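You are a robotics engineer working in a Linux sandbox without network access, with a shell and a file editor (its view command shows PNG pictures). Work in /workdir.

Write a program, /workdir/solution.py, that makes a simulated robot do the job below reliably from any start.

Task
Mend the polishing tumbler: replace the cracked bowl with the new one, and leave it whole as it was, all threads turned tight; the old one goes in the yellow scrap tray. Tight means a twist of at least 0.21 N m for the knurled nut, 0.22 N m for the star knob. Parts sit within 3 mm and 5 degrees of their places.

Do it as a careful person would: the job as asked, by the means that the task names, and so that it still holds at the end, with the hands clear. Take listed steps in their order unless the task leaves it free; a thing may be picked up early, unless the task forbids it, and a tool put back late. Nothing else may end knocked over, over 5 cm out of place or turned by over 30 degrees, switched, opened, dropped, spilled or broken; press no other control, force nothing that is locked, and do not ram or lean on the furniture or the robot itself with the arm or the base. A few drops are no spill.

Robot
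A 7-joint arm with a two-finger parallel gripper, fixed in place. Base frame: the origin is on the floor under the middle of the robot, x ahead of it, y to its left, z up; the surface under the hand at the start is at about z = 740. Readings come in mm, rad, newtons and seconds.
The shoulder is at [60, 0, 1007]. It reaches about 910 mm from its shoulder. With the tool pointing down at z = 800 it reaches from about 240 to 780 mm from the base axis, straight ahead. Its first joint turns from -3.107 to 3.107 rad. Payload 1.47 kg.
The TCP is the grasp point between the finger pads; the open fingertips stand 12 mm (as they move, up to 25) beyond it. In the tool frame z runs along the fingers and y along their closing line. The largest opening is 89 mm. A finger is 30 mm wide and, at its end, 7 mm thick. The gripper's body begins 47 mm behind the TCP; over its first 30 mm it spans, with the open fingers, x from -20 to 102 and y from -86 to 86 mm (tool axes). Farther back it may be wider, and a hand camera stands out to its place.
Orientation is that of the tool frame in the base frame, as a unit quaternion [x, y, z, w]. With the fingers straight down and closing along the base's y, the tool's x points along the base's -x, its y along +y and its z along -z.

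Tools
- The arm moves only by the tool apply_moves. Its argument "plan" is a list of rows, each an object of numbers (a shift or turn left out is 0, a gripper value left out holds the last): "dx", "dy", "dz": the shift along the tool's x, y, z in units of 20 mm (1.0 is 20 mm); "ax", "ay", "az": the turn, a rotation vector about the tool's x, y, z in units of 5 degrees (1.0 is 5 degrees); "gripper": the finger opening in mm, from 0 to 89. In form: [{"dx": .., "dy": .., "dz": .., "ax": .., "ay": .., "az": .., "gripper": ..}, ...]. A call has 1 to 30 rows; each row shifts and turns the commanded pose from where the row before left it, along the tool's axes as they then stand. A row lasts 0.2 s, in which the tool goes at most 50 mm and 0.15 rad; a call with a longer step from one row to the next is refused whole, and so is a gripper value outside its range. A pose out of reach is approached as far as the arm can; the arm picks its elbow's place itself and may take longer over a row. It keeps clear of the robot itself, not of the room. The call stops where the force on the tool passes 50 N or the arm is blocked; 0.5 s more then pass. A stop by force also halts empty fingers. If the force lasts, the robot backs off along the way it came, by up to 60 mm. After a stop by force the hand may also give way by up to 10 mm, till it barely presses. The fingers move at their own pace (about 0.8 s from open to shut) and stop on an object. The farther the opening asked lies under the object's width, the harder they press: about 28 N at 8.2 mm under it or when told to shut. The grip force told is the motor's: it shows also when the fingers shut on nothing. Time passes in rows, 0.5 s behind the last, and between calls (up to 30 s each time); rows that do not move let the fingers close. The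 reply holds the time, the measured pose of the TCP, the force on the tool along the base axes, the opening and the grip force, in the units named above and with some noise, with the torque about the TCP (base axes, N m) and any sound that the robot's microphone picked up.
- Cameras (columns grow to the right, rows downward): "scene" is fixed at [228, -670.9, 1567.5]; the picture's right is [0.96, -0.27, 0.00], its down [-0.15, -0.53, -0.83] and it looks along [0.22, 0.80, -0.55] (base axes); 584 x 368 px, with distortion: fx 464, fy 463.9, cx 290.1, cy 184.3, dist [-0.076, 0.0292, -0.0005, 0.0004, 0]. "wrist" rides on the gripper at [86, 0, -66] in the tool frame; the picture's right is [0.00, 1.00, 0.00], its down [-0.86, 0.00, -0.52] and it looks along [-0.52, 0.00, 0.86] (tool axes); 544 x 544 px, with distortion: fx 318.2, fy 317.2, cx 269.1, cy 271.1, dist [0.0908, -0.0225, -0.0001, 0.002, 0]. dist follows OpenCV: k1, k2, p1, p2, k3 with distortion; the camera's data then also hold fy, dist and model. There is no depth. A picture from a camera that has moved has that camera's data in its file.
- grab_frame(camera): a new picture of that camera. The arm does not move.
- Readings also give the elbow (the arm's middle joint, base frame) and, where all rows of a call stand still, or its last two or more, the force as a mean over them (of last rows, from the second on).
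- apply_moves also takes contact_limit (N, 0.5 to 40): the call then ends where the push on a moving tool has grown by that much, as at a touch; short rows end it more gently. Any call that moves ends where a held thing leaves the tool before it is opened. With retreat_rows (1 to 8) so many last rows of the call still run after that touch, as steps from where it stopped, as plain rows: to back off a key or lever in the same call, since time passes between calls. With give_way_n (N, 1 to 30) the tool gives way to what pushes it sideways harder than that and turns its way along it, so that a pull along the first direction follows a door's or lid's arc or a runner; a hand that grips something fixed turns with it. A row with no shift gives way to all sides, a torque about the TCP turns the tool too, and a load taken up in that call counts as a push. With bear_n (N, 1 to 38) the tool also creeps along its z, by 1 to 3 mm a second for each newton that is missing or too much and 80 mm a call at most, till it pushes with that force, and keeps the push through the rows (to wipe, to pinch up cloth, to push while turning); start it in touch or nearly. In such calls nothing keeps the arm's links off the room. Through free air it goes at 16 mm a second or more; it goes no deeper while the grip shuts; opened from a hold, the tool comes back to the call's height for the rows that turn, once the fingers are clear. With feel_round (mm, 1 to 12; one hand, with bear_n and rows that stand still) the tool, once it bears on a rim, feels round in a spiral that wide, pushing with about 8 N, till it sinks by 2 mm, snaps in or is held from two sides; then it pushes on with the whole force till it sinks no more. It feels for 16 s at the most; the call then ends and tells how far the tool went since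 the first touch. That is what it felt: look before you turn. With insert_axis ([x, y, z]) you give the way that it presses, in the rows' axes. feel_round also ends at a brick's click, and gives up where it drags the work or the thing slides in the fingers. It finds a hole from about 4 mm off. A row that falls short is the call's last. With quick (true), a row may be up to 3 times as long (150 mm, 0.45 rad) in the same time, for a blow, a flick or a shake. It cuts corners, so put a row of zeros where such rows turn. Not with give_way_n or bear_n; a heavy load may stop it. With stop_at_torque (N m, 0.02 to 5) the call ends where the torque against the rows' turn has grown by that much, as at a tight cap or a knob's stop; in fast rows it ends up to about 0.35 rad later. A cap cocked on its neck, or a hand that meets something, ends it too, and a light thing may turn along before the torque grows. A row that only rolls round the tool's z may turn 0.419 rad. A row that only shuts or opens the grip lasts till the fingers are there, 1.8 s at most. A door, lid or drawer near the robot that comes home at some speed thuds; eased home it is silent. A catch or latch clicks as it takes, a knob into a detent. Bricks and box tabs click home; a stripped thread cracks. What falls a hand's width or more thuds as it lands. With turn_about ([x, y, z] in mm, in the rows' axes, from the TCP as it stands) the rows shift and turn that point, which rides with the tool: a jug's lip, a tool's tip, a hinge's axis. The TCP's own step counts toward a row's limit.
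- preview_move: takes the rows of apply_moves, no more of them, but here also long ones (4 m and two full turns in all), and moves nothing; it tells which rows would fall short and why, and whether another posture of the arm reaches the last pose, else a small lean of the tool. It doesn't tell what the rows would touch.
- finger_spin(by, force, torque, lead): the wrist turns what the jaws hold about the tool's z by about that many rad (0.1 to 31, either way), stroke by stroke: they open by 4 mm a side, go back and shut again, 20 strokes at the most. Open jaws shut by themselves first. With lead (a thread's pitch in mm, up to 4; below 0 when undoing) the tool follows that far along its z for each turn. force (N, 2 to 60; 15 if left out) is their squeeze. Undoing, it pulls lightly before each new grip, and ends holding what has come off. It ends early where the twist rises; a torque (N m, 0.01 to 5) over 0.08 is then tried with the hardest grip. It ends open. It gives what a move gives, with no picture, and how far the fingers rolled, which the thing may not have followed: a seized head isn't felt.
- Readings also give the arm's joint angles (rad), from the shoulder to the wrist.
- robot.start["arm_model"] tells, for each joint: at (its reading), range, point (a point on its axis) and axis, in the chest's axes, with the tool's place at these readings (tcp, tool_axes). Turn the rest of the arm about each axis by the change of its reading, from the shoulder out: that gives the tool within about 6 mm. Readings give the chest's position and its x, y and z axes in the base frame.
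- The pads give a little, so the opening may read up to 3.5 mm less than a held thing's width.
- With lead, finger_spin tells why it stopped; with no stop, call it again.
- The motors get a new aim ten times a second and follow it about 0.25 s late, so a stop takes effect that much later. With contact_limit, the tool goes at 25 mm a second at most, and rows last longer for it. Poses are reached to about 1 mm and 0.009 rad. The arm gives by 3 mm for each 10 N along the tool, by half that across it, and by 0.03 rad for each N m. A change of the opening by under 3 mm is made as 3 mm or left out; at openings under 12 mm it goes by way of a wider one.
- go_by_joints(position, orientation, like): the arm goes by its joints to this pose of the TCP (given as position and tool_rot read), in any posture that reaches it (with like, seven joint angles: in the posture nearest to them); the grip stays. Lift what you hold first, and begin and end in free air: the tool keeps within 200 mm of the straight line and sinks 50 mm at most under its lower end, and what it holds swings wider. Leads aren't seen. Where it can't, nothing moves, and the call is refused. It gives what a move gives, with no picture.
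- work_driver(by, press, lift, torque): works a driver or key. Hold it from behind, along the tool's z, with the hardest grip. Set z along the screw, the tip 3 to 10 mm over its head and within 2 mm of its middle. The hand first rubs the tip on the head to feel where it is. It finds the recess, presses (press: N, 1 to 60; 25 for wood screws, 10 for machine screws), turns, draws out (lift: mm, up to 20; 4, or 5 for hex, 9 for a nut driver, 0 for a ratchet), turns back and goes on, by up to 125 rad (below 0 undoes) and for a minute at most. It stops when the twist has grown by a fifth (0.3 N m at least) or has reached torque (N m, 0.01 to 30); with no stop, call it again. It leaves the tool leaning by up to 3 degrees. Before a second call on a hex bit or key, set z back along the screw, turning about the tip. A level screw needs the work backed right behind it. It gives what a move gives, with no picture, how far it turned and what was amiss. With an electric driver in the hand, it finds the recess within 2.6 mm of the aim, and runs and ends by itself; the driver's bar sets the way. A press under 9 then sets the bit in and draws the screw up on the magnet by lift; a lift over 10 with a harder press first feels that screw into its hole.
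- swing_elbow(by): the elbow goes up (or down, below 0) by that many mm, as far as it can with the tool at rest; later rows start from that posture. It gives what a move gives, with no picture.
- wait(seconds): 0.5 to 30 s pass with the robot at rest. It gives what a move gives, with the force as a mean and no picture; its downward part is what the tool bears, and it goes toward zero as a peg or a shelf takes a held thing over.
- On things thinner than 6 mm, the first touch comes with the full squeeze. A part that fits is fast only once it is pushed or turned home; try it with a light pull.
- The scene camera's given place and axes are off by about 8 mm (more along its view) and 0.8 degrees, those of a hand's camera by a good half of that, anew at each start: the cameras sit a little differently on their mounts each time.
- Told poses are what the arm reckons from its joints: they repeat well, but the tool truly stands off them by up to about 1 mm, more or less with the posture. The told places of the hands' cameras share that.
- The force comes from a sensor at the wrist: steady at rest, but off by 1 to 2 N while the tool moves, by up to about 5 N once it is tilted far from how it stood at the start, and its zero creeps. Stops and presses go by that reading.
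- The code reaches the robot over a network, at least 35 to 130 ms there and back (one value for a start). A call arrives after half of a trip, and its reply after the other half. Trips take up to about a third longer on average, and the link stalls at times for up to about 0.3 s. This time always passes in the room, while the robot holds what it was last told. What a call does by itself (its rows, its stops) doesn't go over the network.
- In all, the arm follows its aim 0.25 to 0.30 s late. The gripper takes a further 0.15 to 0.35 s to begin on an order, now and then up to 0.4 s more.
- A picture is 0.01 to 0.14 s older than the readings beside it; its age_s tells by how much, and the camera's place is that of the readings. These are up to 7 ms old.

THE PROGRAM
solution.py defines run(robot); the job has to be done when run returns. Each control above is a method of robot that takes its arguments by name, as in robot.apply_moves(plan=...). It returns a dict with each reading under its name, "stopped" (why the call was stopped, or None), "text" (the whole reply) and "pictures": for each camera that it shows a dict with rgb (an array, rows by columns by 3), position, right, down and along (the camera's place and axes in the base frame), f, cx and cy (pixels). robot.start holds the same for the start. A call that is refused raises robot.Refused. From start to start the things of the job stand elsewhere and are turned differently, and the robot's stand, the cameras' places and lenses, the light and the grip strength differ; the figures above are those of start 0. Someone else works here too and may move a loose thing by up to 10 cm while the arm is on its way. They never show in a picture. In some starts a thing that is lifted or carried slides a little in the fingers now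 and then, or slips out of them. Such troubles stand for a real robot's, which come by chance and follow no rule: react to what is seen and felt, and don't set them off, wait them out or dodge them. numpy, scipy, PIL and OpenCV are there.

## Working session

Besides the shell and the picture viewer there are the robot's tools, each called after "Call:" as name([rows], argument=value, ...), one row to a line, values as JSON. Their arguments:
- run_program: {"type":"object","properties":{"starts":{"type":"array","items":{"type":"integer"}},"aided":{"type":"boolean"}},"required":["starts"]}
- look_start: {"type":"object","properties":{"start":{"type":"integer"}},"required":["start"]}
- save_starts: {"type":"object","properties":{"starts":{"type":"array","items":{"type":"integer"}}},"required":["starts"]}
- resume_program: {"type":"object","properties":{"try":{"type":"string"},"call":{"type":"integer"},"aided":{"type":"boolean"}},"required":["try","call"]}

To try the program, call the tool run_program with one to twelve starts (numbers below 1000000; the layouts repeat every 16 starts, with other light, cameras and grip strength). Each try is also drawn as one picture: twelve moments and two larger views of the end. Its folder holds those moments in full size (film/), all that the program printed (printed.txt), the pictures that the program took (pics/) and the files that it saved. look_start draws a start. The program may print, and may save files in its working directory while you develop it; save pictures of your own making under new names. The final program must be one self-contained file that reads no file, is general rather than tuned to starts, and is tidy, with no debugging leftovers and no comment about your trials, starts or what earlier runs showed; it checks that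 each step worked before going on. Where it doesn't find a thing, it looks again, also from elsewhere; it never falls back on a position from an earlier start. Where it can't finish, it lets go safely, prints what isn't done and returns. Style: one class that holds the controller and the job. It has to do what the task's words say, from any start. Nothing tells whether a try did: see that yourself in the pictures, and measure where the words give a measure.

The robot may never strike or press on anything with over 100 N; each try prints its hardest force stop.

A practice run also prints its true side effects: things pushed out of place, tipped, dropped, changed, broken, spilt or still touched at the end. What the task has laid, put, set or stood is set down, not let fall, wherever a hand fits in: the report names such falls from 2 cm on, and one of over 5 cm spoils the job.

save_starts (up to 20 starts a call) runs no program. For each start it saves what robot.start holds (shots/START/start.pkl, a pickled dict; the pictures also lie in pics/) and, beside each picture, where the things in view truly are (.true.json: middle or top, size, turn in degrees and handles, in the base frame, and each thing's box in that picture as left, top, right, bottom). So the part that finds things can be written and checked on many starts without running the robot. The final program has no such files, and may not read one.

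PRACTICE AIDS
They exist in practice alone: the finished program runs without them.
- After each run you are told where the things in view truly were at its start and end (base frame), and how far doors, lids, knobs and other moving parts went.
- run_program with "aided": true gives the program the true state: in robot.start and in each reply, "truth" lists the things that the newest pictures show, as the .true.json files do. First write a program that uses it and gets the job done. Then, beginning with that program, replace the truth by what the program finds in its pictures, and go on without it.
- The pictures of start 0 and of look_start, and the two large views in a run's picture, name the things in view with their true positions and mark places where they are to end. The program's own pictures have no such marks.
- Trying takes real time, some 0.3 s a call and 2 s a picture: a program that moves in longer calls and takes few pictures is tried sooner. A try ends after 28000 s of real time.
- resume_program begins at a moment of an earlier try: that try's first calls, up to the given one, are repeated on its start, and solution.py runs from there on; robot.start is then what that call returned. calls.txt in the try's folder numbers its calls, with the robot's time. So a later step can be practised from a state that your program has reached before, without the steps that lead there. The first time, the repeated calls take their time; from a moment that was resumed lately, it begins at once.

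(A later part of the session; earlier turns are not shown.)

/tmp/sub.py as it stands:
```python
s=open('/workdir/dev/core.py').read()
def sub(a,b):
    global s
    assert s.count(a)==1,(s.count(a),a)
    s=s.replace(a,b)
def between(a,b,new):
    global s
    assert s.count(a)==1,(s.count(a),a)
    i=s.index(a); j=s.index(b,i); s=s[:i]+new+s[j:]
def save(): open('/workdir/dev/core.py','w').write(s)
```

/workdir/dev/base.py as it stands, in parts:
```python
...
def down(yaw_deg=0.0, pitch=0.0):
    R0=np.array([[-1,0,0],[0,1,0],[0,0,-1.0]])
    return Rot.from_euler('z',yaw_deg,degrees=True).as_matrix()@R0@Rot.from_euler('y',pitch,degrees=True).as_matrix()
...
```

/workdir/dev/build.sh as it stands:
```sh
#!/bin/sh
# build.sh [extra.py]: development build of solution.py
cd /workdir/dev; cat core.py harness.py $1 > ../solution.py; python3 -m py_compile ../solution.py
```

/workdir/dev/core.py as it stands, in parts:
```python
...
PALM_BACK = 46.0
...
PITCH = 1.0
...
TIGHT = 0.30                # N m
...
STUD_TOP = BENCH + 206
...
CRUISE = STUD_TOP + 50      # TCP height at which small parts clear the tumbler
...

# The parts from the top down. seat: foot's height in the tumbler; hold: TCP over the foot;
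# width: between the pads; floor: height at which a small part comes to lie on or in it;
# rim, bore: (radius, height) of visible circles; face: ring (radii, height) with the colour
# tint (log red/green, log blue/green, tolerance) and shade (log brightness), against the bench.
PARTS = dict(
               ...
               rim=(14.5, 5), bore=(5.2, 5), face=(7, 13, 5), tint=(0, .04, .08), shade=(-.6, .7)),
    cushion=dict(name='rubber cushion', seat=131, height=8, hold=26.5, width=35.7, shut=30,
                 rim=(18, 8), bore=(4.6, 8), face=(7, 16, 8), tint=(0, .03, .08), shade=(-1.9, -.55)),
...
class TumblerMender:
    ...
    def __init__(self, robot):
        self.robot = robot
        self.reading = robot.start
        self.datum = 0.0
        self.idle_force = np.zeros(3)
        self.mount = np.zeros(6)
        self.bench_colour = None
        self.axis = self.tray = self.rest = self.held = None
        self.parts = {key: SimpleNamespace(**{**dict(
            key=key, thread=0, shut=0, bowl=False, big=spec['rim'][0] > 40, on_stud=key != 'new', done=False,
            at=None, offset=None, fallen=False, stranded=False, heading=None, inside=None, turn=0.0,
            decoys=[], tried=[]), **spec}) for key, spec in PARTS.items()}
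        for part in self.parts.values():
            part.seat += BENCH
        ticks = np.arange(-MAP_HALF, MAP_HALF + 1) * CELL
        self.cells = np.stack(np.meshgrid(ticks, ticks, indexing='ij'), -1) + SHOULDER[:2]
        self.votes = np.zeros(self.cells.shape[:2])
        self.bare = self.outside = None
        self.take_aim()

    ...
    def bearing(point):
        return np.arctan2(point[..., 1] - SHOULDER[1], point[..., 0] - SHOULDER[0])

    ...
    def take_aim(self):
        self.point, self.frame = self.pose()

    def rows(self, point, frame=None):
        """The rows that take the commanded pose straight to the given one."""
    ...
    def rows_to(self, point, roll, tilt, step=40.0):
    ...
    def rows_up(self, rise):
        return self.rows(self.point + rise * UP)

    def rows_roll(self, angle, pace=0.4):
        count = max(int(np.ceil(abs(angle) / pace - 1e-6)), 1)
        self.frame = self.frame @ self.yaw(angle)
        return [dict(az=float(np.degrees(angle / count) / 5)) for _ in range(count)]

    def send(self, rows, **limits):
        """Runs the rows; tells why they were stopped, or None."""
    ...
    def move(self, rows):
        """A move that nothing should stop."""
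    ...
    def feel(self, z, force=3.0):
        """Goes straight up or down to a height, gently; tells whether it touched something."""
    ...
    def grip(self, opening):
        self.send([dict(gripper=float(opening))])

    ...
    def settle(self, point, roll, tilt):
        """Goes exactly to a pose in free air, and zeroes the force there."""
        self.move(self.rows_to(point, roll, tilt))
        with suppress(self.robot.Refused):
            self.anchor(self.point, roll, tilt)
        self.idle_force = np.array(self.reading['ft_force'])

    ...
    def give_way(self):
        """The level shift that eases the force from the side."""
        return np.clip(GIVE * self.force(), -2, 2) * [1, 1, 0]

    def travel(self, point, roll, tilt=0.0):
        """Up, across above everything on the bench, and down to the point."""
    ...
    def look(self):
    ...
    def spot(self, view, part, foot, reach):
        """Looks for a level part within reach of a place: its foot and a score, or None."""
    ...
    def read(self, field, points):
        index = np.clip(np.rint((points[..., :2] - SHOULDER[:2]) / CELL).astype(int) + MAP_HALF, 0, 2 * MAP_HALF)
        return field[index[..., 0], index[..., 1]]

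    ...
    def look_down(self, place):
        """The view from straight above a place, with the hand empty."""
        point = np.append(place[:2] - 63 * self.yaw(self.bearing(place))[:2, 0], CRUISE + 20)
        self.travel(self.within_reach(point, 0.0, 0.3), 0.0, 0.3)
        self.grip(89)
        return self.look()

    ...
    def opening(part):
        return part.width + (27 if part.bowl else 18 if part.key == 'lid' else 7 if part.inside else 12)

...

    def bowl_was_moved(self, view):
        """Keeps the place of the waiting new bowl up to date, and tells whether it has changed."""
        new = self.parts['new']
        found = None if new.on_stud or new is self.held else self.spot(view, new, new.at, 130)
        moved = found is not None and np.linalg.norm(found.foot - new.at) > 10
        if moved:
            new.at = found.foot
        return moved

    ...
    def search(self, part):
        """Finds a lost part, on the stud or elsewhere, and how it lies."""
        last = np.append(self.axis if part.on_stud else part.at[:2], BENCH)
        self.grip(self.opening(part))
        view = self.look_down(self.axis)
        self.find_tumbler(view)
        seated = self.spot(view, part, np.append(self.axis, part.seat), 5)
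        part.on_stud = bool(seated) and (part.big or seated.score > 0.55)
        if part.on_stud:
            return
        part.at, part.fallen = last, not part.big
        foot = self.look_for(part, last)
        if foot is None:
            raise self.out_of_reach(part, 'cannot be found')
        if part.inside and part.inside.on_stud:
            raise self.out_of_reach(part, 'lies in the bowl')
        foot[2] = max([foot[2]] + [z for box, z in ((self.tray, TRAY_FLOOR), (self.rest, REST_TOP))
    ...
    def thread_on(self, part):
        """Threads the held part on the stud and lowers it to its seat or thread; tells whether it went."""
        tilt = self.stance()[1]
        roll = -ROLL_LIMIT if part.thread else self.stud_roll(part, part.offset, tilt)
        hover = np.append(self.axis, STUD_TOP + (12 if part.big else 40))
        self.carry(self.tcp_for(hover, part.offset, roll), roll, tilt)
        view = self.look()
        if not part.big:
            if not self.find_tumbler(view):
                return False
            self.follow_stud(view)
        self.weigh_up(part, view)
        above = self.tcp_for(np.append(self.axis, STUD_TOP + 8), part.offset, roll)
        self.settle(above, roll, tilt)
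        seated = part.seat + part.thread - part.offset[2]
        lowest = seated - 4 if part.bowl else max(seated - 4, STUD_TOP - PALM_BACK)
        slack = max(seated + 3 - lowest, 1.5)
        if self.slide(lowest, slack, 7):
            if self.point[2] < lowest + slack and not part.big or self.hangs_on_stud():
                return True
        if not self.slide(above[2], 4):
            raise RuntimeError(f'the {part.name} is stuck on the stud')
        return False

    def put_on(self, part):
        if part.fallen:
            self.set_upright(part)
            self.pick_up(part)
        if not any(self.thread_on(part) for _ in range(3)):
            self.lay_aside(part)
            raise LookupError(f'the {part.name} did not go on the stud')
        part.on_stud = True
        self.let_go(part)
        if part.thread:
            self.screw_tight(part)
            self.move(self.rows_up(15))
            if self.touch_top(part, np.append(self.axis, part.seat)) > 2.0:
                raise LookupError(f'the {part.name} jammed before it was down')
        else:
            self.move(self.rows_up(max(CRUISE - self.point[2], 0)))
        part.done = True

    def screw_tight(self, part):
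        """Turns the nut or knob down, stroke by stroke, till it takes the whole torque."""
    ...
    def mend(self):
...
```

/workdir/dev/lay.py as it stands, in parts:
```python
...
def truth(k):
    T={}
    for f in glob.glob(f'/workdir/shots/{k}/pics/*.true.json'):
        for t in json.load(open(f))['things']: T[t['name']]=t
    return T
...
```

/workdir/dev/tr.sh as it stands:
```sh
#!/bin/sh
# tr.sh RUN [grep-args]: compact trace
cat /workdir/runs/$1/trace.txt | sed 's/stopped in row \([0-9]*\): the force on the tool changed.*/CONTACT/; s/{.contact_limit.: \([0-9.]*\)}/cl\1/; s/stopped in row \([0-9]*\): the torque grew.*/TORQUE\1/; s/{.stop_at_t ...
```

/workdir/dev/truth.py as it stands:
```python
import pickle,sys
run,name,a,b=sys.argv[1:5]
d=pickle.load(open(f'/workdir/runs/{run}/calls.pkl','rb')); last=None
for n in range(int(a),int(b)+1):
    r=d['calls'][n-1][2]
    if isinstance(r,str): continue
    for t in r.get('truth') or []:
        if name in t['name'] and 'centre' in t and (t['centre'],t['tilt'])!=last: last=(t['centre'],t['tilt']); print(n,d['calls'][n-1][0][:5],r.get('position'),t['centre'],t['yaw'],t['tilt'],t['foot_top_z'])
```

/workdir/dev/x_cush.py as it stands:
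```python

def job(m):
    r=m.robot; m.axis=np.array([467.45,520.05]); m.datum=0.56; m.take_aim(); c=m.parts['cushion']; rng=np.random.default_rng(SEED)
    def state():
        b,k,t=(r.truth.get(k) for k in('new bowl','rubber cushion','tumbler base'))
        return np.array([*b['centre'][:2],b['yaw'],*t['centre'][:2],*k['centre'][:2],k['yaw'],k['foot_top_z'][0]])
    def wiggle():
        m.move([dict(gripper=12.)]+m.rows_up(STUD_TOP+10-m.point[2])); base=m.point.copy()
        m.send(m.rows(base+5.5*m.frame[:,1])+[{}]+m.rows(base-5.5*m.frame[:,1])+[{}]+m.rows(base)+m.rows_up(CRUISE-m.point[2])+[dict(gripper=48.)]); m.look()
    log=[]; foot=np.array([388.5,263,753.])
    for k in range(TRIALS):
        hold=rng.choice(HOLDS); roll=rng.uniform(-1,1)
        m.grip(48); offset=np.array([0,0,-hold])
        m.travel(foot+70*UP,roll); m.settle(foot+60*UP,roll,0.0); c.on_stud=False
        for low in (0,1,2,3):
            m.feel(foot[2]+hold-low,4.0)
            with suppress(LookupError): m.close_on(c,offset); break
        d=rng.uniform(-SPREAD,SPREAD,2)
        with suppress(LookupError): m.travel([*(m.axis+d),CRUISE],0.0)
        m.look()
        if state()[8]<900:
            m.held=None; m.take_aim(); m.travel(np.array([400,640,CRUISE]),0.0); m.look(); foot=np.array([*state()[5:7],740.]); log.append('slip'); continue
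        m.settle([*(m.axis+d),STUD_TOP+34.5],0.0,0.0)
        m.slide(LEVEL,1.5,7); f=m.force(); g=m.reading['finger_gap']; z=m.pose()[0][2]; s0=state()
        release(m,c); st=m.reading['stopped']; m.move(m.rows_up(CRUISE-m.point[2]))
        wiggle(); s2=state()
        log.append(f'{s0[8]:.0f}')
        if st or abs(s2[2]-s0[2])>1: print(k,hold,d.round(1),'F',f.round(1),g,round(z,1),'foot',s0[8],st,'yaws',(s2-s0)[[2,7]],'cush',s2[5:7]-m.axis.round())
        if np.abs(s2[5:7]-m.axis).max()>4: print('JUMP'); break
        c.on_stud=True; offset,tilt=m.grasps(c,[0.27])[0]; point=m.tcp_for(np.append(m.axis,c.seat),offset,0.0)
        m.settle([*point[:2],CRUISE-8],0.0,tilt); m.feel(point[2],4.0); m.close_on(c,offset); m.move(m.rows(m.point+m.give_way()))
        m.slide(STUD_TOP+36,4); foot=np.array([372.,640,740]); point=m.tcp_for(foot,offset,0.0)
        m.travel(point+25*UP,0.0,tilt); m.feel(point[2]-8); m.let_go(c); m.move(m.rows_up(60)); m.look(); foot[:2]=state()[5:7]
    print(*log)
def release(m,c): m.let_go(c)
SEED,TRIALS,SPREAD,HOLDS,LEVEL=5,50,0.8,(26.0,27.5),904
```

Call:
resume_program(try="028_start37", call=376, aided=true)

```text
start 37: the program ran to its end; ended at 1034 s after 169 calls; force stops 1, the hardest at 70 N; side effects: tumbler bowl is still touched; picture: runs/039_start37/film.png
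truly, at the start (base frame, mm): tumbler base middle [467.0, 520.0, 843.0], turned -106.0 degrees; new bowl middle [451.0, 723.0, 775.0], turned -78.0 degrees; tumbler lid middle [467.0, 520.0, 907.0], turned -106.0 degrees; red fibre washer middle [467.0, 520.0, 928.0], turned -106.0 degrees; star knob middle [467.0, 520.0, 941.0], turned -106.0 degrees; cracked bowl middle [467.0, 520.0, 860.0], turned -106.0 degrees; yellow scrap tray top [552.0, 305.0, 744.0], turned 88.0 degrees; ribbed washer rest middle [388.0, 310.0, 746.0], turned -90.0 degrees; yellow scrap tray middle [552.0, 305.0, 752.0], turned -92.0 degrees
truly, at the end (base frame, mm): tumbler base middle [465.0, 525.0, 846.0], turned -106.0 degrees; new bowl middle [464.0, 527.0, 866.0], turned -11.0 degrees; rubber cushion middle [437.0, 645.0, 744.0], turned -107.0 degrees; thick steel washer middle [339.0, 355.0, 742.0], turned 79.0 degrees; tumbler lid middle [756.0, 289.0, 758.0], turned -135.0 degrees; knurled nut middle [360.0, 410.0, 748.0], turned 149.0 degrees; star knob middle [607.0, 450.0, 750.0], turned 123.0 degrees; cracked bowl middle [554.0, 306.0, 779.0], turned -46.0 degrees; ribbed washer rest middle [389.0, 311.0, 746.0], turned -90.0 degrees; yellow scrap tray middle [552.0, 305.0, 752.0], turned -92.0 degrees; bore cleaner bottle middle [622.0, 924.0, 790.0], turned -90.0 degrees; tumbler leaflet middle [827.0, 603.0, 873.0], turned -106.0 degrees; small oil bottle middle [620.0, 1000.0, 785.0], turned -90.0 degrees; blue cloth middle [487.0, 1038.0, 759.0], its own corners [[423.0, 1087.0, 741.0], [401.0, 1027.0, 756.0], [556.0, 974.0, 741.0], [538.0, 1151.0, 741.0]], 24% lying open; grease pot middle [696.0, 956.0, 772.0], turned -90.0 degrees
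lution.py", line 1396, in job
    m.travel(foot+70*UP,roll); m.settle(foot+60*UP,roll,0.0); c.on_stud=False
    ~~~~~~~~^^^^^^^^^^^^^^^^^
  File "solution.py", line 291, in travel
    self.move(rows)
    ~~~~~~~~~^^^^^^
  File "solution.py", line 224, in move
    raise RuntimeError('a move was stopped: ' + stopped)
RuntimeError: a move was stopped: stopped in row 13: the force on the tool passed its limit at 70 N (the readings are from after the stop); the commanded pose is now the measured one

t 1034.3 calls 169
```

```bash
cd /workdir/dev; python3 - <<'EOF'
s=open('x_cush.py').read()
s=s.replace("""        if state()[8]<900:
            m.held=None; m.take_aim(); m.travel(np.array([400,640,CRUISE]),0.0); m.look(); foot=np.array([*state()[5:7],740.]); log.append('slip'); continue
""","""        if state()[8]<900 or not m.held:
            m.held=None; m.take_aim(); m.look_down(np.array([400,640.])); log.append('slip')
            if state()[8]>745: break
            foot=np.array([*state()[5:7],740.]); continue
""")
s=s.replace("foot[:2]=state()[5:7]\n","foot[:2]=state()[5:7]\n        if np.linalg.norm(foot[:2]-[372,640])>15: break\n")
s=s.replace("    for k in range(TRIALS):","    log=LOG\n    for k in range(TRIALS):").replace("def job(m):","LOG=[]\ndef job(m):\n    try: trial(m)\n    finally: print(*LOG)\ndef trial(m):").replace("    print(*log)\n","")
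open('x_cush.py','w').write(s)
EOF
./build.sh x_cush.py; ./tr.sh 039_start37 130 | tail -22 | head -12
```

```text
 feel (764.50,4.00) -> False err [-0.2,0.1,-0.16]
  #162 apply1  t1023.5 p[371.8,640.1,765.1] F[0.2,0.1,0.6] Tz0.0 g29.6 j7 0.429  
  #163 apply1  t1024.7 p[371.7,640.1,765.0] F[0.5,-0.2,0.3] Tz0.0 g47.6 j7 0.429  
  #164 apply11  t1027.5 p[466.1,521.1,996.8] F[-0.2,0.1,-0.1] Tz-0.01 g47.6 j7 0.066  
  #165 pic
  #166 apply4  t1029.1 p[377.7,594.6,996.4] F[0.4,-0.4,0.4] Tz0.01 g47.6 j7 0.065  
  #167 pic
  #168 apply1  t1030.0 p[377.6,594.7,996.4] F[0.3,-0.6,0.2] Tz0.0 g47.6 j7 0.065  
  #169 apply13  t1034.3 p[429.4,607.3,862.9] F[4.6,-7.2,2.4] Tz0.06 g62.9 j7 0.791 stopped in row 13: the force on the tool passed
Traceback (most recent call last):
  File "solution.py",line 1376,in run
    try: job(m)
```

Call:
resume_program(try="028_start37", call=376, aided=true)

```text
start 37: the program ran to its end; ended at 1037 s after 166 calls; force stops 0; side effects: tumbler bowl is still touched; picture: runs/040_start37/film.png
truly, at the start (base frame, mm): tumbler base middle [467.0, 520.0, 843.0], turned -106.0 degrees; new bowl middle [451.0, 723.0, 775.0], turned -78.0 degrees; tumbler lid middle [467.0, 520.0, 907.0], turned -106.0 degrees; red fibre washer middle [467.0, 520.0, 928.0], turned -106.0 degrees; star knob middle [467.0, 520.0, 941.0], turned -106.0 degrees; cracked bowl middle [467.0, 520.0, 860.0], turned -106.0 degrees; yellow scrap tray top [552.0, 305.0, 744.0], turned 88.0 degrees; ribbed washer rest middle [388.0, 310.0, 746.0], turned -90.0 degrees; yellow scrap tray middle [552.0, 305.0, 752.0], turned -92.0 degrees
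truly, at the end (base frame, mm): tumbler base middle [459.0, 541.0, 854.0], turned -106.0 degrees; new bowl middle [458.0, 545.0, 873.0], turned -13.0 degrees; rubber cushion middle [438.0, 646.0, 744.0], turned -132.0 degrees; thick steel washer middle [339.0, 355.0, 742.0], turned 79.0 degrees; tumbler lid middle [756.0, 289.0, 758.0], turned -135.0 degrees; knurled nut middle [360.0, 410.0, 748.0], turned 149.0 degrees; star knob middle [607.0, 450.0, 750.0], turned 123.0 degrees; cracked bowl middle [554.0, 306.0, 779.0], turned -46.0 degrees; yellow scrap tray middle [552.0, 305.0, 752.0], turned -92.0 degrees; bore cleaner bottle middle [622.0, 924.0, 790.0], turned -90.0 degrees; tumbler leaflet middle [827.0, 603.0, 873.0], turned -106.0 degrees; small oil bottle middle [620.0, 1000.0, 785.0], turned -90.0 degrees; blue cloth middle [487.0, 1038.0, 759.0], its own corners [[423.0, 1087.0, 741.0], [401.0, 1027.0, 756.0], [556.0, 974.0, 741.0], [538.0, 1151.0, 741.0]], 24% lying open; grease pot middle [696.0, 956.0, 772.0], turned -90.0 degrees
878 876 874 878 878 slip
rial(m)
         ~~~~~^^^
  File "solution.py", line 1401, in trial
    m.travel(foot+70*UP,roll); m.settle(foot+60*UP,roll,0.0); c.on_stud=False
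    ~~~~~~~~^^^^^^^^^^^^^^^^^
  File "solution.py", line 291, in travel
    self.move(rows)
    ~~~~~~~~~^^^^^^
  File "solution.py", line 224, in move
    raise RuntimeError('a move was stopped: ' + stopped)
RuntimeError: a move was stopped: stopped in row 17: the arm was blocked (hand on something outside); the commanded pose is now the measured one

t 1037.4 calls 166
```

```bash
cd /workdir/dev; python3 - <<'EOF'
s=open('x_cush.py').read()
s=s.replace("roll=rng.uniform(-1,1)\n","roll=rng.uniform(-1,1)\n        if np.linalg.norm(foot[:2]-m.axis)<148: roll=float(m.bearing(foot)-np.arctan2(*(foot[:2]-m.axis)[::-1]))\n")
open('x_cush.py','w').write(s)
EOF
./build.sh x_cush.py
```

```text
(no output)
```

Call:
resume_program(try="028_start37", call=376, aided=true)

```text
start 37: the simulator could not run this start; take another
```

```bash
ls -d /workdir/runs/04*; ls /workdir/runs/041* 2>/dev/null; cd /workdir/dev;  grep "calibrate" /workdir/runs/028_start35/trace.txt; ./tr.sh 028_start35 130 | grep -A6 "== transfer (cushion,put_on)" | head -20; python3 truth.py 028_start35 "new bowl" 1 3
```

```text
/workdir/runs/040_start37
/workdir/runs/041_start37
pics
printed.txt
solution.py
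 calibrate () -> None axis [368.09, 363.65] mount [4.9, -4.75, 3.15, -0.12, -0.32, 0.66] datum 0.46
== transfer (cushion,put_on)
 unwind () -> None 
  #223 apply1  t464.4 p[320.5,307.8,996.6] F[1.5,-0.5,-0.1] Tz0.0 g48.0 j7 1.789  
  #224 apply9  t466.8 p[326.6,316.0,1015.9] F[1.1,-0.9,0.0] Tz0.04 g48.0 j7 0.515  
  #225 apply1  t468.4 p[326.9,315.9,1016.0] F[0.6,-0.6,0.0] Tz0.03 g88.8 j7 0.515  
  #226 pic
 spot (view,new,[367.95,363.97,825.0],120) -> {foot=[367.72,362.5,825.0] score=0.77} 
--
== transfer (cushion,put_on)
 unwind () -> None 
  #403 apply1  t757.0 p[322.4,308.0,996.0] F[1.4,-0.9,0.8] Tz0.0 g48.0 j7 1.47  
 choose (cushion,[339.5,207.0,753.0],(([0.0,0.0,-26.5],0.00)),(-2.10,-1.95 -> {score=38.02 foot=[339.5,207.0,753.0] point=[339.5,2
  #404 apply11  t760.0 p[339.4,206.6,860.2] F[1.3,-0.2,0.6] Tz0.0 g48.0 j7 1.834  
  #405 pic
 spot (view,cushion,[339.5,207.0,753.0],30) -> {foot=[338.78,206.48,753.0] score=0.96} 
1 apply [237.0, 309.8, 1163.1] [345.0, 557.0, 775.0] -88.0 0 [740.0, 810.0]
```

```bash
cd /workdir/runs/041_start37; cat printed.txt | head; ls pics | wc -l; ls pics | tail -3;  ls ../040_start37/pics | wc -l; ls -l --time-style=full-iso pics | awk '{print $7,$9}' | sort | sed -n '3p;$p'
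```

```text
176
996_wrist.png
999_wrist.json
999_wrist.png
36
00:00:00.000000000 1018_wrist.png
00:00:00.000000000 999_wrist.png
```

```bash
cd /workdir/runs/041_start37/pics; ls *.png | sort -n | tail -6 | tr '\n' ' '; python3 - <<'EOF'
import cv2,glob,numpy as np
fs=sorted(glob.glob('*_wrist.png'),key=lambda f:int(f.split('_')[0]))[-4:]
cv2.imwrite('/tmp/a.png',np.hstack([cv2.resize(cv2.imread(f),None,fx=.6,fy=.6,interpolation=cv2.INTER_AREA) for f in fs]))
EOF
```

```text
1295_wrist.png 1298_wrist.png 1316_wrist.png 1319_wrist.png 1337_wrist.png 1340_wrist.png 
```

View /tmp/a.png

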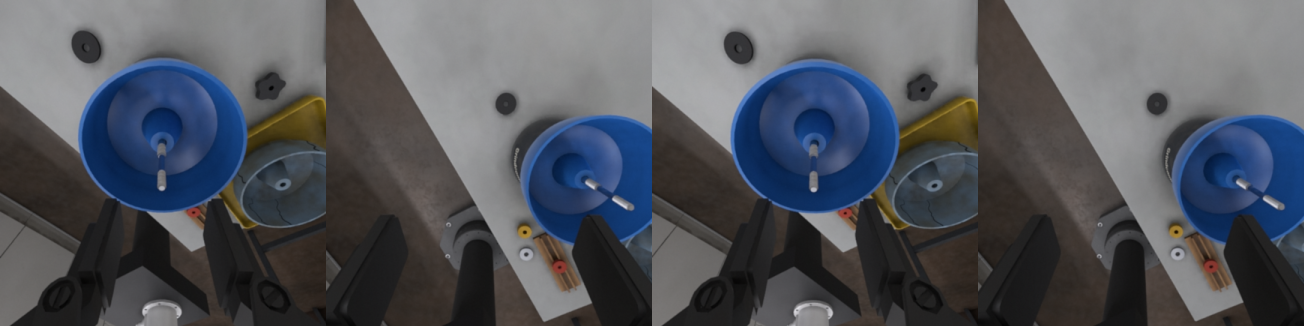

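```bash
cd /workdir/dev; cat > /tmp/e.py <<'EOF'
exec(open('/tmp/sub.py').read())
sub("""# The parts from the top down. seat: foot's height in the tumbler; hold: TCP over the foot;
# width: between the pads; floor: height at which a small part comes to lie on or in it;
""","""# The parts from the top down. seat: foot's height in the tumbler; hold: TCP over the foot;
# width: between the pads; shut: the opening asked for in a grip; short: let go this far over
# its seat; thread: length that is screwed; floor: height at which a small part lies on or in it;
""")
sub("hold=26.5, width=35.7, shut=30,","hold=26.5, width=35.7, shut=30, short=6,")
sub("key=key, thread=0, shut=0, bowl=False, big=spec['rim'][0] > 40, on_stud=key != 'new', done=False,\n            at=None,","key=key, thread=0, shut=0, short=-4, bowl=False, big=spec['rim'][0] > 40, on_stud=key != 'new',\n            done=False, at=None,")
sub("""        seated = part.seat + part.thread - part.offset[2]
        lowest = seated - 4 if part.bowl else max(seated - 4, STUD_TOP - PALM_BACK)
        slack = max(seated + 3 - lowest, 1.5)
""","""        lowest, slack = part.seat + part.thread + part.short - part.offset[2], max(3 - part.short, 1.5)
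""")
sub("""        seated = self.spot(view, part, np.append(self.axis, part.seat), 5)
        part.on_stud = bool(seated) and (part.big or seated.score > 0.55)
""","""        part.on_stud = self.seated(view, part)
""")
sub("""    def bowl_was_moved(self, view):""","""    def seated(self, view, part):
        \"\"\"Whether the view shows a part in its place on the stud.\"\"\"
        found = self.spot(view, part, np.append(self.axis, part.seat), 5)
        return bool(found) and (part.big or found.score > 0.55)

    def bowl_was_moved(self, view):""")
sub("""            self.move(self.rows_up(max(CRUISE - self.point[2], 0)))
""","""            self.move(self.rows_up(max(CRUISE - self.point[2], 0)))
            if not self.seated(self.look(), part) and not self.seated(self.look_down(self.axis), part):
                raise LookupError(f'the {part.name} is not on its seat')
""")
save()
EOF
python3 /tmp/e.py; awk 'length>120' core.py; sed -n 90,96p core.py
cat > x_cush.py <<'EOF'

def job(m):
    """practice only: mounts the cushion over and over, and shakes the stud each time"""
    r=m.robot; c=m.parts['cushion']; put0=m.transfer; log=[]
    def state():
        b,k=(r.truth.get(k) for k in('new bowl','rubber cushion'))
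        return np.array([b['yaw'],*k['centre'][:2]])
    def transfer(part,deliver):
        put0(part,deliver)
        if part is c and deliver.__name__=='put_on' and not log:
            for k in range(12):
                s0=state()
                m.move([dict(gripper=12.)]+m.rows_to([*m.axis,CRUISE],0.0,0.0)+m.rows_up(STUD_TOP+10-CRUISE)); base=m.point.copy()
                m.send(m.rows(base+5*m.frame[:,1])+[{}]+m.rows(base-5*m.frame[:,1])+[{}]+m.rows(base)+m.rows_up(CRUISE-m.point[2])+[dict(gripper=48.)]); m.look()
                d=state()-s0; log.append('.' if np.abs(d).max()<2.5 else str(d))
                if np.abs(d[1:]).max()>4: print(*log); raise RuntimeError('JUMP')
                put0(c,m.lay_aside); put0(c,m.put_on)
            print(*log)
    m.transfer=transfer
    m.mend()
EOF
./build.sh x_cush.py
```

```text
    def __init__(self, robot):
        self.robot = robot
        self.reading = robot.start
        self.datum = 0.0
        self.idle_force = np.zeros(3)
        self.mount = np.zeros(6)
```

Call:
run_program(starts=[64,65,66,67,68,69], aided=true)

```text
start 64: the program ran to its end; ended at 1443 s after 747 calls; force stops 0; side effects: none; picture: runs/042_start64/film.png
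truly, at the start (base frame, mm): tumbler base middle [509.0, 336.0, 843.0], turned -91.0 degrees; new bowl middle [489.0, 541.0, 775.0], turned -52.0 degrees; tumbler lid middle [509.0, 336.0, 907.0], turned -91.0 degrees; red fibre washer middle [509.0, 336.0, 928.0], turned -91.0 degrees; star knob middle [509.0, 336.0, 941.0], turned -91.0 degrees; cracked bowl middle [509.0, 336.0, 860.0], turned -91.0 degrees; yellow scrap tray top [560.0, 126.0, 744.0], turned 92.0 degrees
truly, at the end (base frame, mm): tumbler base middle [509.0, 336.0, 843.0], turned -91.0 degrees; new bowl middle [508.0, 335.0, 860.0], turned -151.0 degrees; tumbler lid middle [509.0, 336.0, 907.0], turned -6.0 degrees; red fibre washer middle [509.0, 335.0, 928.0], turned -92.0 degrees; star knob middle [509.0, 336.0, 941.0], turned 3.0 degrees; cracked bowl middle [560.0, 126.0, 779.0], turned -31.0 degrees; yellow scrap tray top [560.0, 126.0, 744.0], turned 92.0 degrees; tumbler leaflet middle [799.0, 307.0, 873.0], turned -86.0 degrees; yellow scrap tray middle [560.0, 126.0, 752.0], turned -88.0 degrees; ribbed washer rest middle [391.0, 112.0, 746.0], turned -90.0 degrees
. . . . . . . . . . . .
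The tumbler is mended.
t 1443.3 calls 747

start 65: the program ran to its end; ended at 1507 s after 767 calls; force stops 1, the hardest at 50 N; side effects: none; picture: runs/042_start65/film.png
truly, at the start (base frame, mm): tumbler base middle [635.0, 314.0, 843.0], turned -122.0 degrees; new bowl middle [478.0, 546.0, 775.0], turned -110.0 degrees; tumbler lid middle [635.0, 314.0, 907.0], turned -122.0 degrees; red fibre washer middle [635.0, 314.0, 928.0], turned -122.0 degrees; star knob middle [635.0, 314.0, 941.0], turned -122.0 degrees; cracked bowl middle [635.0, 314.0, 860.0], turned -122.0 degrees; yellow scrap tray top [598.0, 95.0, 744.0], turned 90.0 degrees; ribbed washer rest middle [438.0, 110.0, 746.0], turned -90.0 degrees
truly, at the end (base frame, mm): tumbler base middle [635.0, 314.0, 843.0], turned -122.0 degrees; new bowl middle [635.0, 314.0, 860.0], turned 132.0 degrees; tumbler lid middle [635.0, 314.0, 907.0], turned -122.0 degrees; red fibre washer middle [635.0, 315.0, 928.0], turned -121.0 degrees; star knob middle [635.0, 314.0, 941.0], turned -106.0 degrees; cracked bowl middle [599.0, 94.0, 779.0], turned -57.0 degrees; yellow scrap tray top [598.0, 95.0, 744.0], turned 90.0 degrees; tumbler leaflet middle [883.0, 342.0, 873.0], turned -91.0 degrees; yellow scrap tray middle [598.0, 95.0, 752.0], turned -90.0 degrees; ribbed washer rest middle [441.0, 111.0, 746.0], turned -90.0 degrees
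the rubber cushion slipped from the fingers; trying again
. . . . . . . . . . . .
The tumbler is mended.
t 1506.7 calls 767

start 66: the program ran to its end; ended at 1493 s after 770 calls; force stops 0; side effects: none; picture: runs/042_start66/film.png
truly, at the start (base frame, mm): tumbler base middle [482.0, 486.0, 843.0], turned -91.0 degrees; new bowl middle [441.0, 677.0, 775.0], turned -95.0 degrees; tumbler lid middle [482.0, 486.0, 907.0], turned -91.0 degrees; red fibre washer middle [482.0, 486.0, 928.0], turned -91.0 degrees; star knob middle [482.0, 486.0, 941.0], turned -91.0 degrees; cracked bowl middle [482.0, 486.0, 860.0], turned -91.0 degrees; yellow scrap tray top [541.0, 258.0, 744.0], turned 83.0 degrees; ribbed washer rest middle [388.0, 260.0, 746.0], turned -90.0 degrees; yellow scrap tray middle [541.0, 258.0, 752.0], turned -97.0 degrees
truly, at the end (base frame, mm): tumbler base middle [482.0, 486.0, 843.0], turned -91.0 degrees; new bowl middle [482.0, 485.0, 860.0], turned -117.0 degrees; tumbler lid middle [482.0, 485.0, 907.0], turned -90.0 degrees; red fibre washer middle [482.0, 485.0, 928.0], turned -89.0 degrees; star knob middle [482.0, 486.0, 941.0], turned -4.0 degrees; cracked bowl middle [542.0, 259.0, 779.0], turned -30.0 degrees; yellow scrap tray top [541.0, 258.0, 744.0], turned 83.0 degrees; yellow scrap tray middle [541.0, 258.0, 752.0], turned -97.0 degrees; ribbed washer rest middle [388.0, 263.0, 746.0], turned -91.0 degrees; tumbler leaflet middle [839.0, 500.0, 873.0], turned -99.0 degrees
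. . . . . . . . . . . .
The tumbler is mended.
t 1492.7 calls 770

start 67: the program ran to its end; ended at 1623 s after 818 calls; force stops 0; side effects: none; picture: runs/042_start67/film.png
truly, at the start (base frame, mm): tumbler base middle [368.0, 365.0, 843.0], turned -108.0 degrees; new bowl middle [345.0, 557.0, 775.0], turned -88.0 degrees; tumbler lid middle [368.0, 365.0, 907.0], turned -108.0 degrees; red fibre washer middle [368.0, 365.0, 928.0], turned -108.0 degrees; star knob middle [368.0, 365.0, 941.0], turned -108.0 degrees; cracked bowl middle [368.0, 365.0, 860.0], turned -108.0 degrees; yellow scrap tray top [505.0, 155.0, 744.0], turned 91.0 degrees; ribbed washer rest middle [338.0, 160.0, 746.0], turned -90.0 degrees; yellow scrap tray middle [505.0, 155.0, 752.0], turned -89.0 degrees
truly, at the end (base frame, mm): tumbler base middle [367.0, 364.0, 843.0], turned -109.0 degrees; new bowl middle [367.0, 365.0, 860.0], turned 175.0 degrees; tumbler lid middle [367.0, 364.0, 907.0], turned -113.0 degrees; red fibre washer middle [367.0, 365.0, 928.0], turned -80.0 degrees; star knob middle [367.0, 364.0, 941.0], turned -97.0 degrees; cracked bowl middle [507.0, 157.0, 779.0], turned -58.0 degrees; yellow scrap tray top [505.0, 155.0, 744.0], turned 91.0 degrees; ribbed washer rest middle [338.0, 161.0, 746.0], turned -90.0 degrees; yellow scrap tray middle [505.0, 155.0, 752.0], turned -89.0 degrees
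the rubber cushion slipped from the fingers; trying again
the rubber cushion was missed; trying again
. . . . . . . . . . . .
The tumbler is mended.
t 1622.9 calls 818

start 68: the program ran to its end; ended at 699 s after 346 calls; force stops 0; side effects: none; picture: runs/042_start68/film.png
truly, at the start (base frame, mm): tumbler base middle [489.0, 317.0, 843.0], turned -71.0 degrees; new bowl middle [500.0, 550.0, 775.0], turned -80.0 degrees; tumbler lid middle [489.0, 317.0, 907.0], turned -71.0 degrees; red fibre washer middle [489.0, 317.0, 928.0], turned -71.0 degrees; star knob middle [489.0, 317.0, 941.0], turned -71.0 degrees; cracked bowl middle [489.0, 317.0, 860.0], turned -71.0 degrees; yellow scrap tray top [580.0, 108.0, 744.0], turned 90.0 degrees; ribbed washer rest middle [438.0, 110.0, 746.0], turned -90.0 degrees; yellow scrap tray middle [580.0, 108.0, 752.0], turned -90.0 degrees
truly, at the end (base frame, mm): tumbler base middle [489.0, 317.0, 843.0], turned -71.0 degrees; new bowl middle [490.0, 318.0, 860.0], turned -180.0 degrees; rubber cushion middle [496.0, 298.0, 878.0], turned -176.0 degrees; thick steel washer middle [440.0, 159.0, 755.0], turned 27.0 degrees; tumbler lid middle [666.0, 301.0, 758.0], turned -81.0 degrees; red fibre washer middle [439.0, 62.0, 756.0], turned -141.0 degrees; star knob middle [606.0, 451.0, 750.0], turned -140.0 degrees; cracked bowl middle [583.0, 107.0, 779.0], turned -8.0 degrees; yellow scrap tray top [580.0, 108.0, 744.0], turned 90.0 degrees; ribbed washer rest middle [439.0, 111.0, 746.0], turned -90.0 degrees; yellow scrap tray middle [580.0, 108.0, 752.0], turned -90.0 degrees; tumbler leaflet middle [857.0, 415.0, 873.0], turned -80.0 degrees
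. . . . [  0.   3. -11.]
Stopped: JUMP. Not done: fit the steel washer, fit the knurled nut, fit the lid, fit the fibre washer, fit the star knob.
t 699.1 calls 346

start 69: the program ran to its end; ended at 1488 s after 751 calls; force stops 0; side effects: none; picture: runs/042_start69/film.png
truly, at the start (base frame, mm): tumbler base middle [467.0, 520.0, 843.0], turned -106.0 degrees; new bowl middle [451.0, 723.0, 775.0], turned -78.0 degrees; tumbler lid middle [467.0, 520.0, 907.0], turned -106.0 degrees; red fibre washer middle [467.0, 520.0, 928.0], turned -106.0 degrees; star knob middle [467.0, 520.0, 941.0], turned -106.0 degrees; cracked bowl middle [467.0, 520.0, 860.0], turned -106.0 degrees; yellow scrap tray top [552.0, 305.0, 744.0], turned 88.0 degrees
truly, at the end (base frame, mm): tumbler base middle [467.0, 520.0, 843.0], turned -106.0 degrees; new bowl middle [467.0, 520.0, 860.0], turned -71.0 degrees; tumbler lid middle [467.0, 520.0, 907.0], turned -107.0 degrees; red fibre washer middle [467.0, 520.0, 928.0], turned -108.0 degrees; star knob middle [467.0, 520.0, 941.0], turned -16.0 degrees; cracked bowl middle [558.0, 304.0, 779.0], turned -44.0 degrees; yellow scrap tray top [552.0, 305.0, 744.0], turned 88.0 degrees; ribbed washer rest middle [390.0, 312.0, 746.0], turned -91.0 degrees; yellow scrap tray middle [552.0, 305.0, 752.0], turned -92.0 degrees; tumbler leaflet middle [827.0, 603.0, 873.0], turned -106.0 degrees
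. . . . . . . . . . . .
The tumbler is mended.
t 1488.3 calls 751
```

```bash
cd /workdir/dev; ./tr.sh 042_start68 130 | tail -24; python3 truth.py 042_start68 cushion 330 346; echo; ./tr.sh 042_start65 150 | grep -B12 -A4 "passed its limit" | cut -c1-150
```

```text
  #331 apply2 cl4.0 t676.1 p[438.1,109.0,779.9] F[0.6,-0.9,0.4] Tz-0.02 g47.2 j7 -0.319  
  #332 apply1  t677.4 p[438.1,109.1,780.2] F[0.8,-0.5,0.8] Tz-0.02 g34.0 j7 -0.319  
  #333 apply1  t678.2 p[439.0,108.1,794.8] F[0.4,-0.6,0.6] Tz-0.01 g34.0 j7 -0.33  
  #334 apply15  t682.0 p[489.9,315.9,1012.6] F[0.3,-0.7,0.3] Tz-0.03 g34.0 j7 0.501  
  #335 pic
 spot (view,new,[489.23,315.67,825.0],120) -> {foot=[490.85,315.63,825.0] score=0.64} 
 follow_stud (view) -> None axis [489.56,315.62]
 spot (view,cushion,[489.9,315.9,986.04],10) -> {foot=[489.68,315.71,986.04] score=0.56} 
 weigh_up (cushion,view) -> None offset [-0.29,-0.02,-26.5]
  #336 apply1  t683.1 p[490.4,315.9,981.3] F[0.7,-0.9,0.5] Tz-0.01 g34.0 j7 0.518  
  #337 go_by0  t684.0 p[490.0,316.3,981.0] F[0.5,-0.7,0.5] Tz-0.02 g34.0 j7 0.52  
  #338 apply2 cl5.0 t687.7 p[489.6,315.8,903.7] F[0.6,-0.7,0.5] Tz-0.02 g34.7 j7 0.569  
 feel (903.50,5.00) -> False err [-0.18,-0.0,0.14]
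 slide (903.50,1.50,7) -> True 
  #339 apply2  t689.0 p[489.5,315.8,903.8] F[0.6,-0.7,0.2] Tz-0.02 g47.2 j7 0.569  
  #340 apply3  t690.2 p[489.5,316.2,997.0] F[0.3,-1.0,0.6] Tz-0.01 g47.2 j7 0.501  
  #341 pic
 spot (view,cushion,[489.56,315.62,871.0],5) -> {foot=[489.46,314.98,871.0] score=0.57} 
  #342 apply3  t692.3 p[489.7,315.2,955.4] F[0.3,-1.0,0.6] Tz-0.01 g12.4 j7 0.525  
  #343 apply7  t695.0 p[489.9,315.6,996.1] F[0.5,-0.8,0.4] Tz-0.01 g48.4 j7 0.492  
  #344 pic
  #345 apply1  t696.4 p[489.9,315.6,996.1] F[0.4,-0.9,0.4] Tz-0.01 g62.5 j7 0.492  
  #346 apply2 cl8.0 t699.1 p[489.6,315.6,1046.4] F[0.5,-0.7,0.5] Tz-0.02 g62.5 j7 0.456  
 feel (1046.00,8.00) -> False err [-0.3,0.0,0.34]
330 go_by [437.8, 108.8, 857.9] [439.0, 110.0, 757.0] -109.0 0 [753.0, 761.0]
332 apply [438.1, 109.1, 780.2] [438.0, 110.0, 757.0] -109.0 1 [753.0, 761.0]
333 apply [439.0, 108.1, 794.8] [439.0, 109.0, 772.0] -109.0 1 [767.0, 776.0]
334 apply [489.9, 315.9, 1012.6] [489.0, 317.0, 989.0] -157.0 1 [985.0, 994.0]
336 apply [490.4, 315.9, 981.3] [490.0, 317.0, 958.0] -157.0 1 [953.0, 962.0]
337 go_by [490.0, 316.3, 981.0] [489.0, 317.0, 957.0] -157.0 1 [953.0, 962.0]
338 apply [489.6, 315.8, 903.7] [489.0, 317.0, 880.0] -158.0 1 [876.0, 885.0]
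339 apply [489.5, 315.8, 903.8] [489.0, 317.0, 875.0] -158.0 0 [871.0, 879.0]
343 apply [489.9, 315.6, 996.1] [492.0, 306.0, 876.0] -167.0 0 [872.0, 880.0]
345 apply [489.9, 315.6, 996.1] [493.0, 304.0, 876.0] -167.0 0 [872.0, 880.0]
346 apply [489.6, 315.6, 1046.4] [496.0, 298.0, 878.0] -176.0 4 [872.0, 883.0]

  #488 pic
== transfer (cushion,lay_aside)
 unwind () -> None 
  #489 apply1  t935.4 p[635.4,315.3,996.5] F[-0.1,-0.3,0.4] Tz0.0 g47.6 j7 0.15  
  #490 apply1  t936.2 p[635.4,315.3,996.5] F[0.0,-0.3,0.4] Tz0.0 g47.6 j7 0.15  
  #491 pic
 spot (view,new,[635.0,315.01,825.0],120) -> {foot=[633.53,314.86,825.0] score=0.80} 
 follow_stud (view) -> None axis [634.76,314.65]
  #492 apply3  t937.7 p[629.3,312.7,989.3] F[-0.2,-0.1,0.6] Tz-0.02 g47.6 j7 0.201  
  #493 go_by0  t938.6 p[629.7,312.1,988.1] F[0.1,-0.4,0.6] Tz0.0 g47.6 j7 0.199  
  #494 apply3 cl4.0 t942.9 p[629.4,311.8,896.6] F[0.4,-0.3,1.1] Tz-0.01 g47.6 j7 0.253  
 feel (896.67,4.00) -> False err [0.12,0.15,-0.14]
  #495 apply1  t943.6 p[629.2,311.8,897.0] F[0.0,-0.3,0.3] Tz0.0 g35.1 j7 0.251 stopped in row 1: the force on the tool passed its limit at  
  #496 apply1  t944.5 p[629.1,311.9,897.0] F[-0.2,-0.3,0.4] Tz-0.01 g48.0 j7 0.251  
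!! take_off: LookupError('the rubber cushion slipped from the fingers')
 unwind () -> None 
  #497 apply1  t945.3 p[629.1,311.9,897.1] F[-0.1,-0.2,0.3] Tz-0.01 g48.0 j7 0.251  
```

```bash
cd /workdir/dev; cat > /tmp/s4.py <<'EOF'
import re,glob,numpy as np
for f in sorted(glob.glob('/workdir/runs/0[124][0-9]_*/trace.txt')):
    run=f.split('/')[-2]
    if not run.startswith(('014','020','025','027','028','042')): continue
    on=False; b=None; out=[]; cs=[]
    for l in open(f):
        if l.startswith('== '): on='(cushion,' in l or '(steel,put_on' in l
        m=re.match(r' spot \(view,new,.*825.0\],120\) -> \{foot=(\[.*\]) score=([\d.]+)',l)
        if m: b=np.array(eval(m.group(1)))[:2]
        m=re.match(r' follow_stud .*axis (\[.*\])',l)
        if m:
            if on and b is not None: out.append(b-eval(m.group(1)))
            b=None
        m=re.match(r' spot \(view,cushion,(\[.*871.0\]),5\) -> \{foot=(\[.*\]) score=([\d.]+)',l)
        if m: cs.append('%.1f'%np.linalg.norm(np.subtract(eval(m.group(1)),eval(m.group(2)))))
    if out: print(run[:3]+run[9:],'%.1f'%np.linalg.norm(np.median(out,0)),*cs,end=' | ' if not cs else '\n')
EOF
python3 /tmp/s4.py; echo; grep -h "^ spot (view,.*,5) -> " /workdir/runs/042*/trace.txt | sed 's/.*view,\([a-z]*\),.*-> \(None\|.*score=\)/\1 /; s/}//' | awk '{a[$1]=a[$1]" "($2==""?"-":$2)} END{for(k in a) print k, a[k]}'
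```

```text
01416 1.0 | 01417 1.9 | 01418 1.2 | 01419 2.0 | 01420 1.7 | 01423 0.4 | 01424 1.0 | 01426 0.7 | 01427 1.3 | 01429 1.9 | 01430 0.9 | 02032 0.6 | 02033 1.3 | 02034 1.0 | 02035 0.3 | 02037 1.3 | 02038 0.8 | 02040 1.5 | 02041 1.9 | 02042 1.3 | 02043 1.8 | 02550 1.1 | 02551 1.3 | 02555 1.0 0.2
02556 0.2 | 02563 2.3 | 02734 1.9 | 02736 0.7 | 02738 1.2 | 02739 0.1 | 02832 0.7 | 02834 0.9 | 02835 0.2 | 02837 0.9 | 04264 0.5 0.4 0.3 0.3 0.5 0.5 0.4 0.8 0.4 0.1 0.4 0.6 0.1 0.2
04265 0.4 0.6 0.8 0.7 1.3 1.4 0.5 0.2 0.2 0.2 0.4 0.3 0.4 1.0 0.4 0.5 0.9
04266 0.5 0.4 0.2 1.6 1.1 0.4 0.5 0.2 0.7 0.2 0.9 0.2 0.7 0.9 0.8
04267 1.5 0.6 0.2 0.8 0.6 0.6 0.2 0.1 0.5 0.9 0.7 0.7 1.2 0.5 0.6 0.9
04268 1.4 1.3 0.6 1.2 0.8 0.1 0.6
04269 1.1 1.0 0.4 0.9 1.3 0.3 1.6 0.8 0.1 0.2 0.3 0.8 1.1 0.5

new  0.75 0.71 0.77 0.69 0.75 0.68
lid  0.95 0.94 0.66 0.89 0.71
steel  0.73 0.74 0.74 0.68 0.72
fibre  0.64 0.63 0.64 0.62 0.64
cushion  0.61 0.59 0.56 0.58 0.56 0.60 0.56 0.57 0.57 0.60 0.64 0.59 0.60 0.58 0.55 0.91 0.58 0.56 0.59 0.60 0.61 0.55 0.59 0.90 0.57 0.54 0.95 0.60 0.59 0.59 0.56 0.55 0.92 0.61 0.61 0.59 0.57 0.60 0.58 0.60 0.59 0.61 0.60 0.55 0.58 0.63 0.57 0.56 0.60 0.57 0.54 0.87 0.57 0.57 0.57 0.54 0.87 - - 0.56 0.54 0.92 0.56 0.62 0.58 0.57 0.58 0.58 0.58 0.56 0.60 0.57 0.60 0.58 0.60 0.60 0.59 0.58 0.60
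```

```bash
cd /workdir/dev; sed -i 's/found.score > 0.55)/found.score > 0.5)/' core.py; cat > x_tight.py <<'EOF'

def job(m):
    """practice only: reads the twist that undoes nut and knob"""
    put0=m.transfer
    def transfer(part,deliver):
        put0(part,deliver)
        if part.thread and deliver.__name__=='put_on':
            m.move([dict(gripper=m.opening(part))]); m.travel(np.append(m.axis,CRUISE),0.5)
            m.settle(np.append(m.axis,CRUISE-10),0.5,0.0); m.feel(part.seat+part.hold); m.grip(0); m.move(m.rows(m.point+m.give_way())+[{}]*3)
            t0=m.reading['ft_torque'][2]; out=[]
            for k in range(12):
                m.send(m.rows_roll(-0.03)+[{}]*2); out.append(round(abs(m.reading['ft_torque'][2]-t0),2))
            print(part.key,out)
            m.reading=m.robot.finger_spin(by=1.5,force=25.0,torque=TIGHT,lead=PITCH); m.take_aim(); m.move(m.rows_up(CRUISE-m.point[2]))
    m.transfer=transfer
    m.mend()
EOF
./build.sh x_tight.py; grep -h "#[0-9]* finge" /workdir/runs/042*/trace.txt | cut -c1-330 | head -3
```

```text
  #671 finge0 {'by': 1.5, 'force': 25.0, 'torque': 0.3, 'lead': 1.0} t1267.6 p[508.8, 335.8, 910.0] F[0.4, 0.2, -0.5] Tz-0.01 g41.2 j7 0.815 the twist at the wrist rose to the torque asked for fingers rolled: 0.367 | strokes: 2
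  #742 finge0 {'by': 1.5, 'force': 25.0, 'torque': 0.3, 'lead': 1.0} t1436.6 p[508.0, 335.9, 958.2] F[0.5, 0.1, -1.0] Tz-0.02 g56.8 j7 0.609 the twist at the wrist rose to the torque asked for fingers rolled: 0.175 | strokes: 2
  #691 finge0 {'by': 1.5, 'force': 25.0, 'torque': 0.3, 'lead': 1.0} t1325.1 p[635.3, 314.6, 909.8] F[0.4, 0.4, 0.9] Tz-0.01 g41.3 j7 0.688 the twist at the wrist rose to the torque asked for fingers rolled: 0.192 | strokes: 2
```

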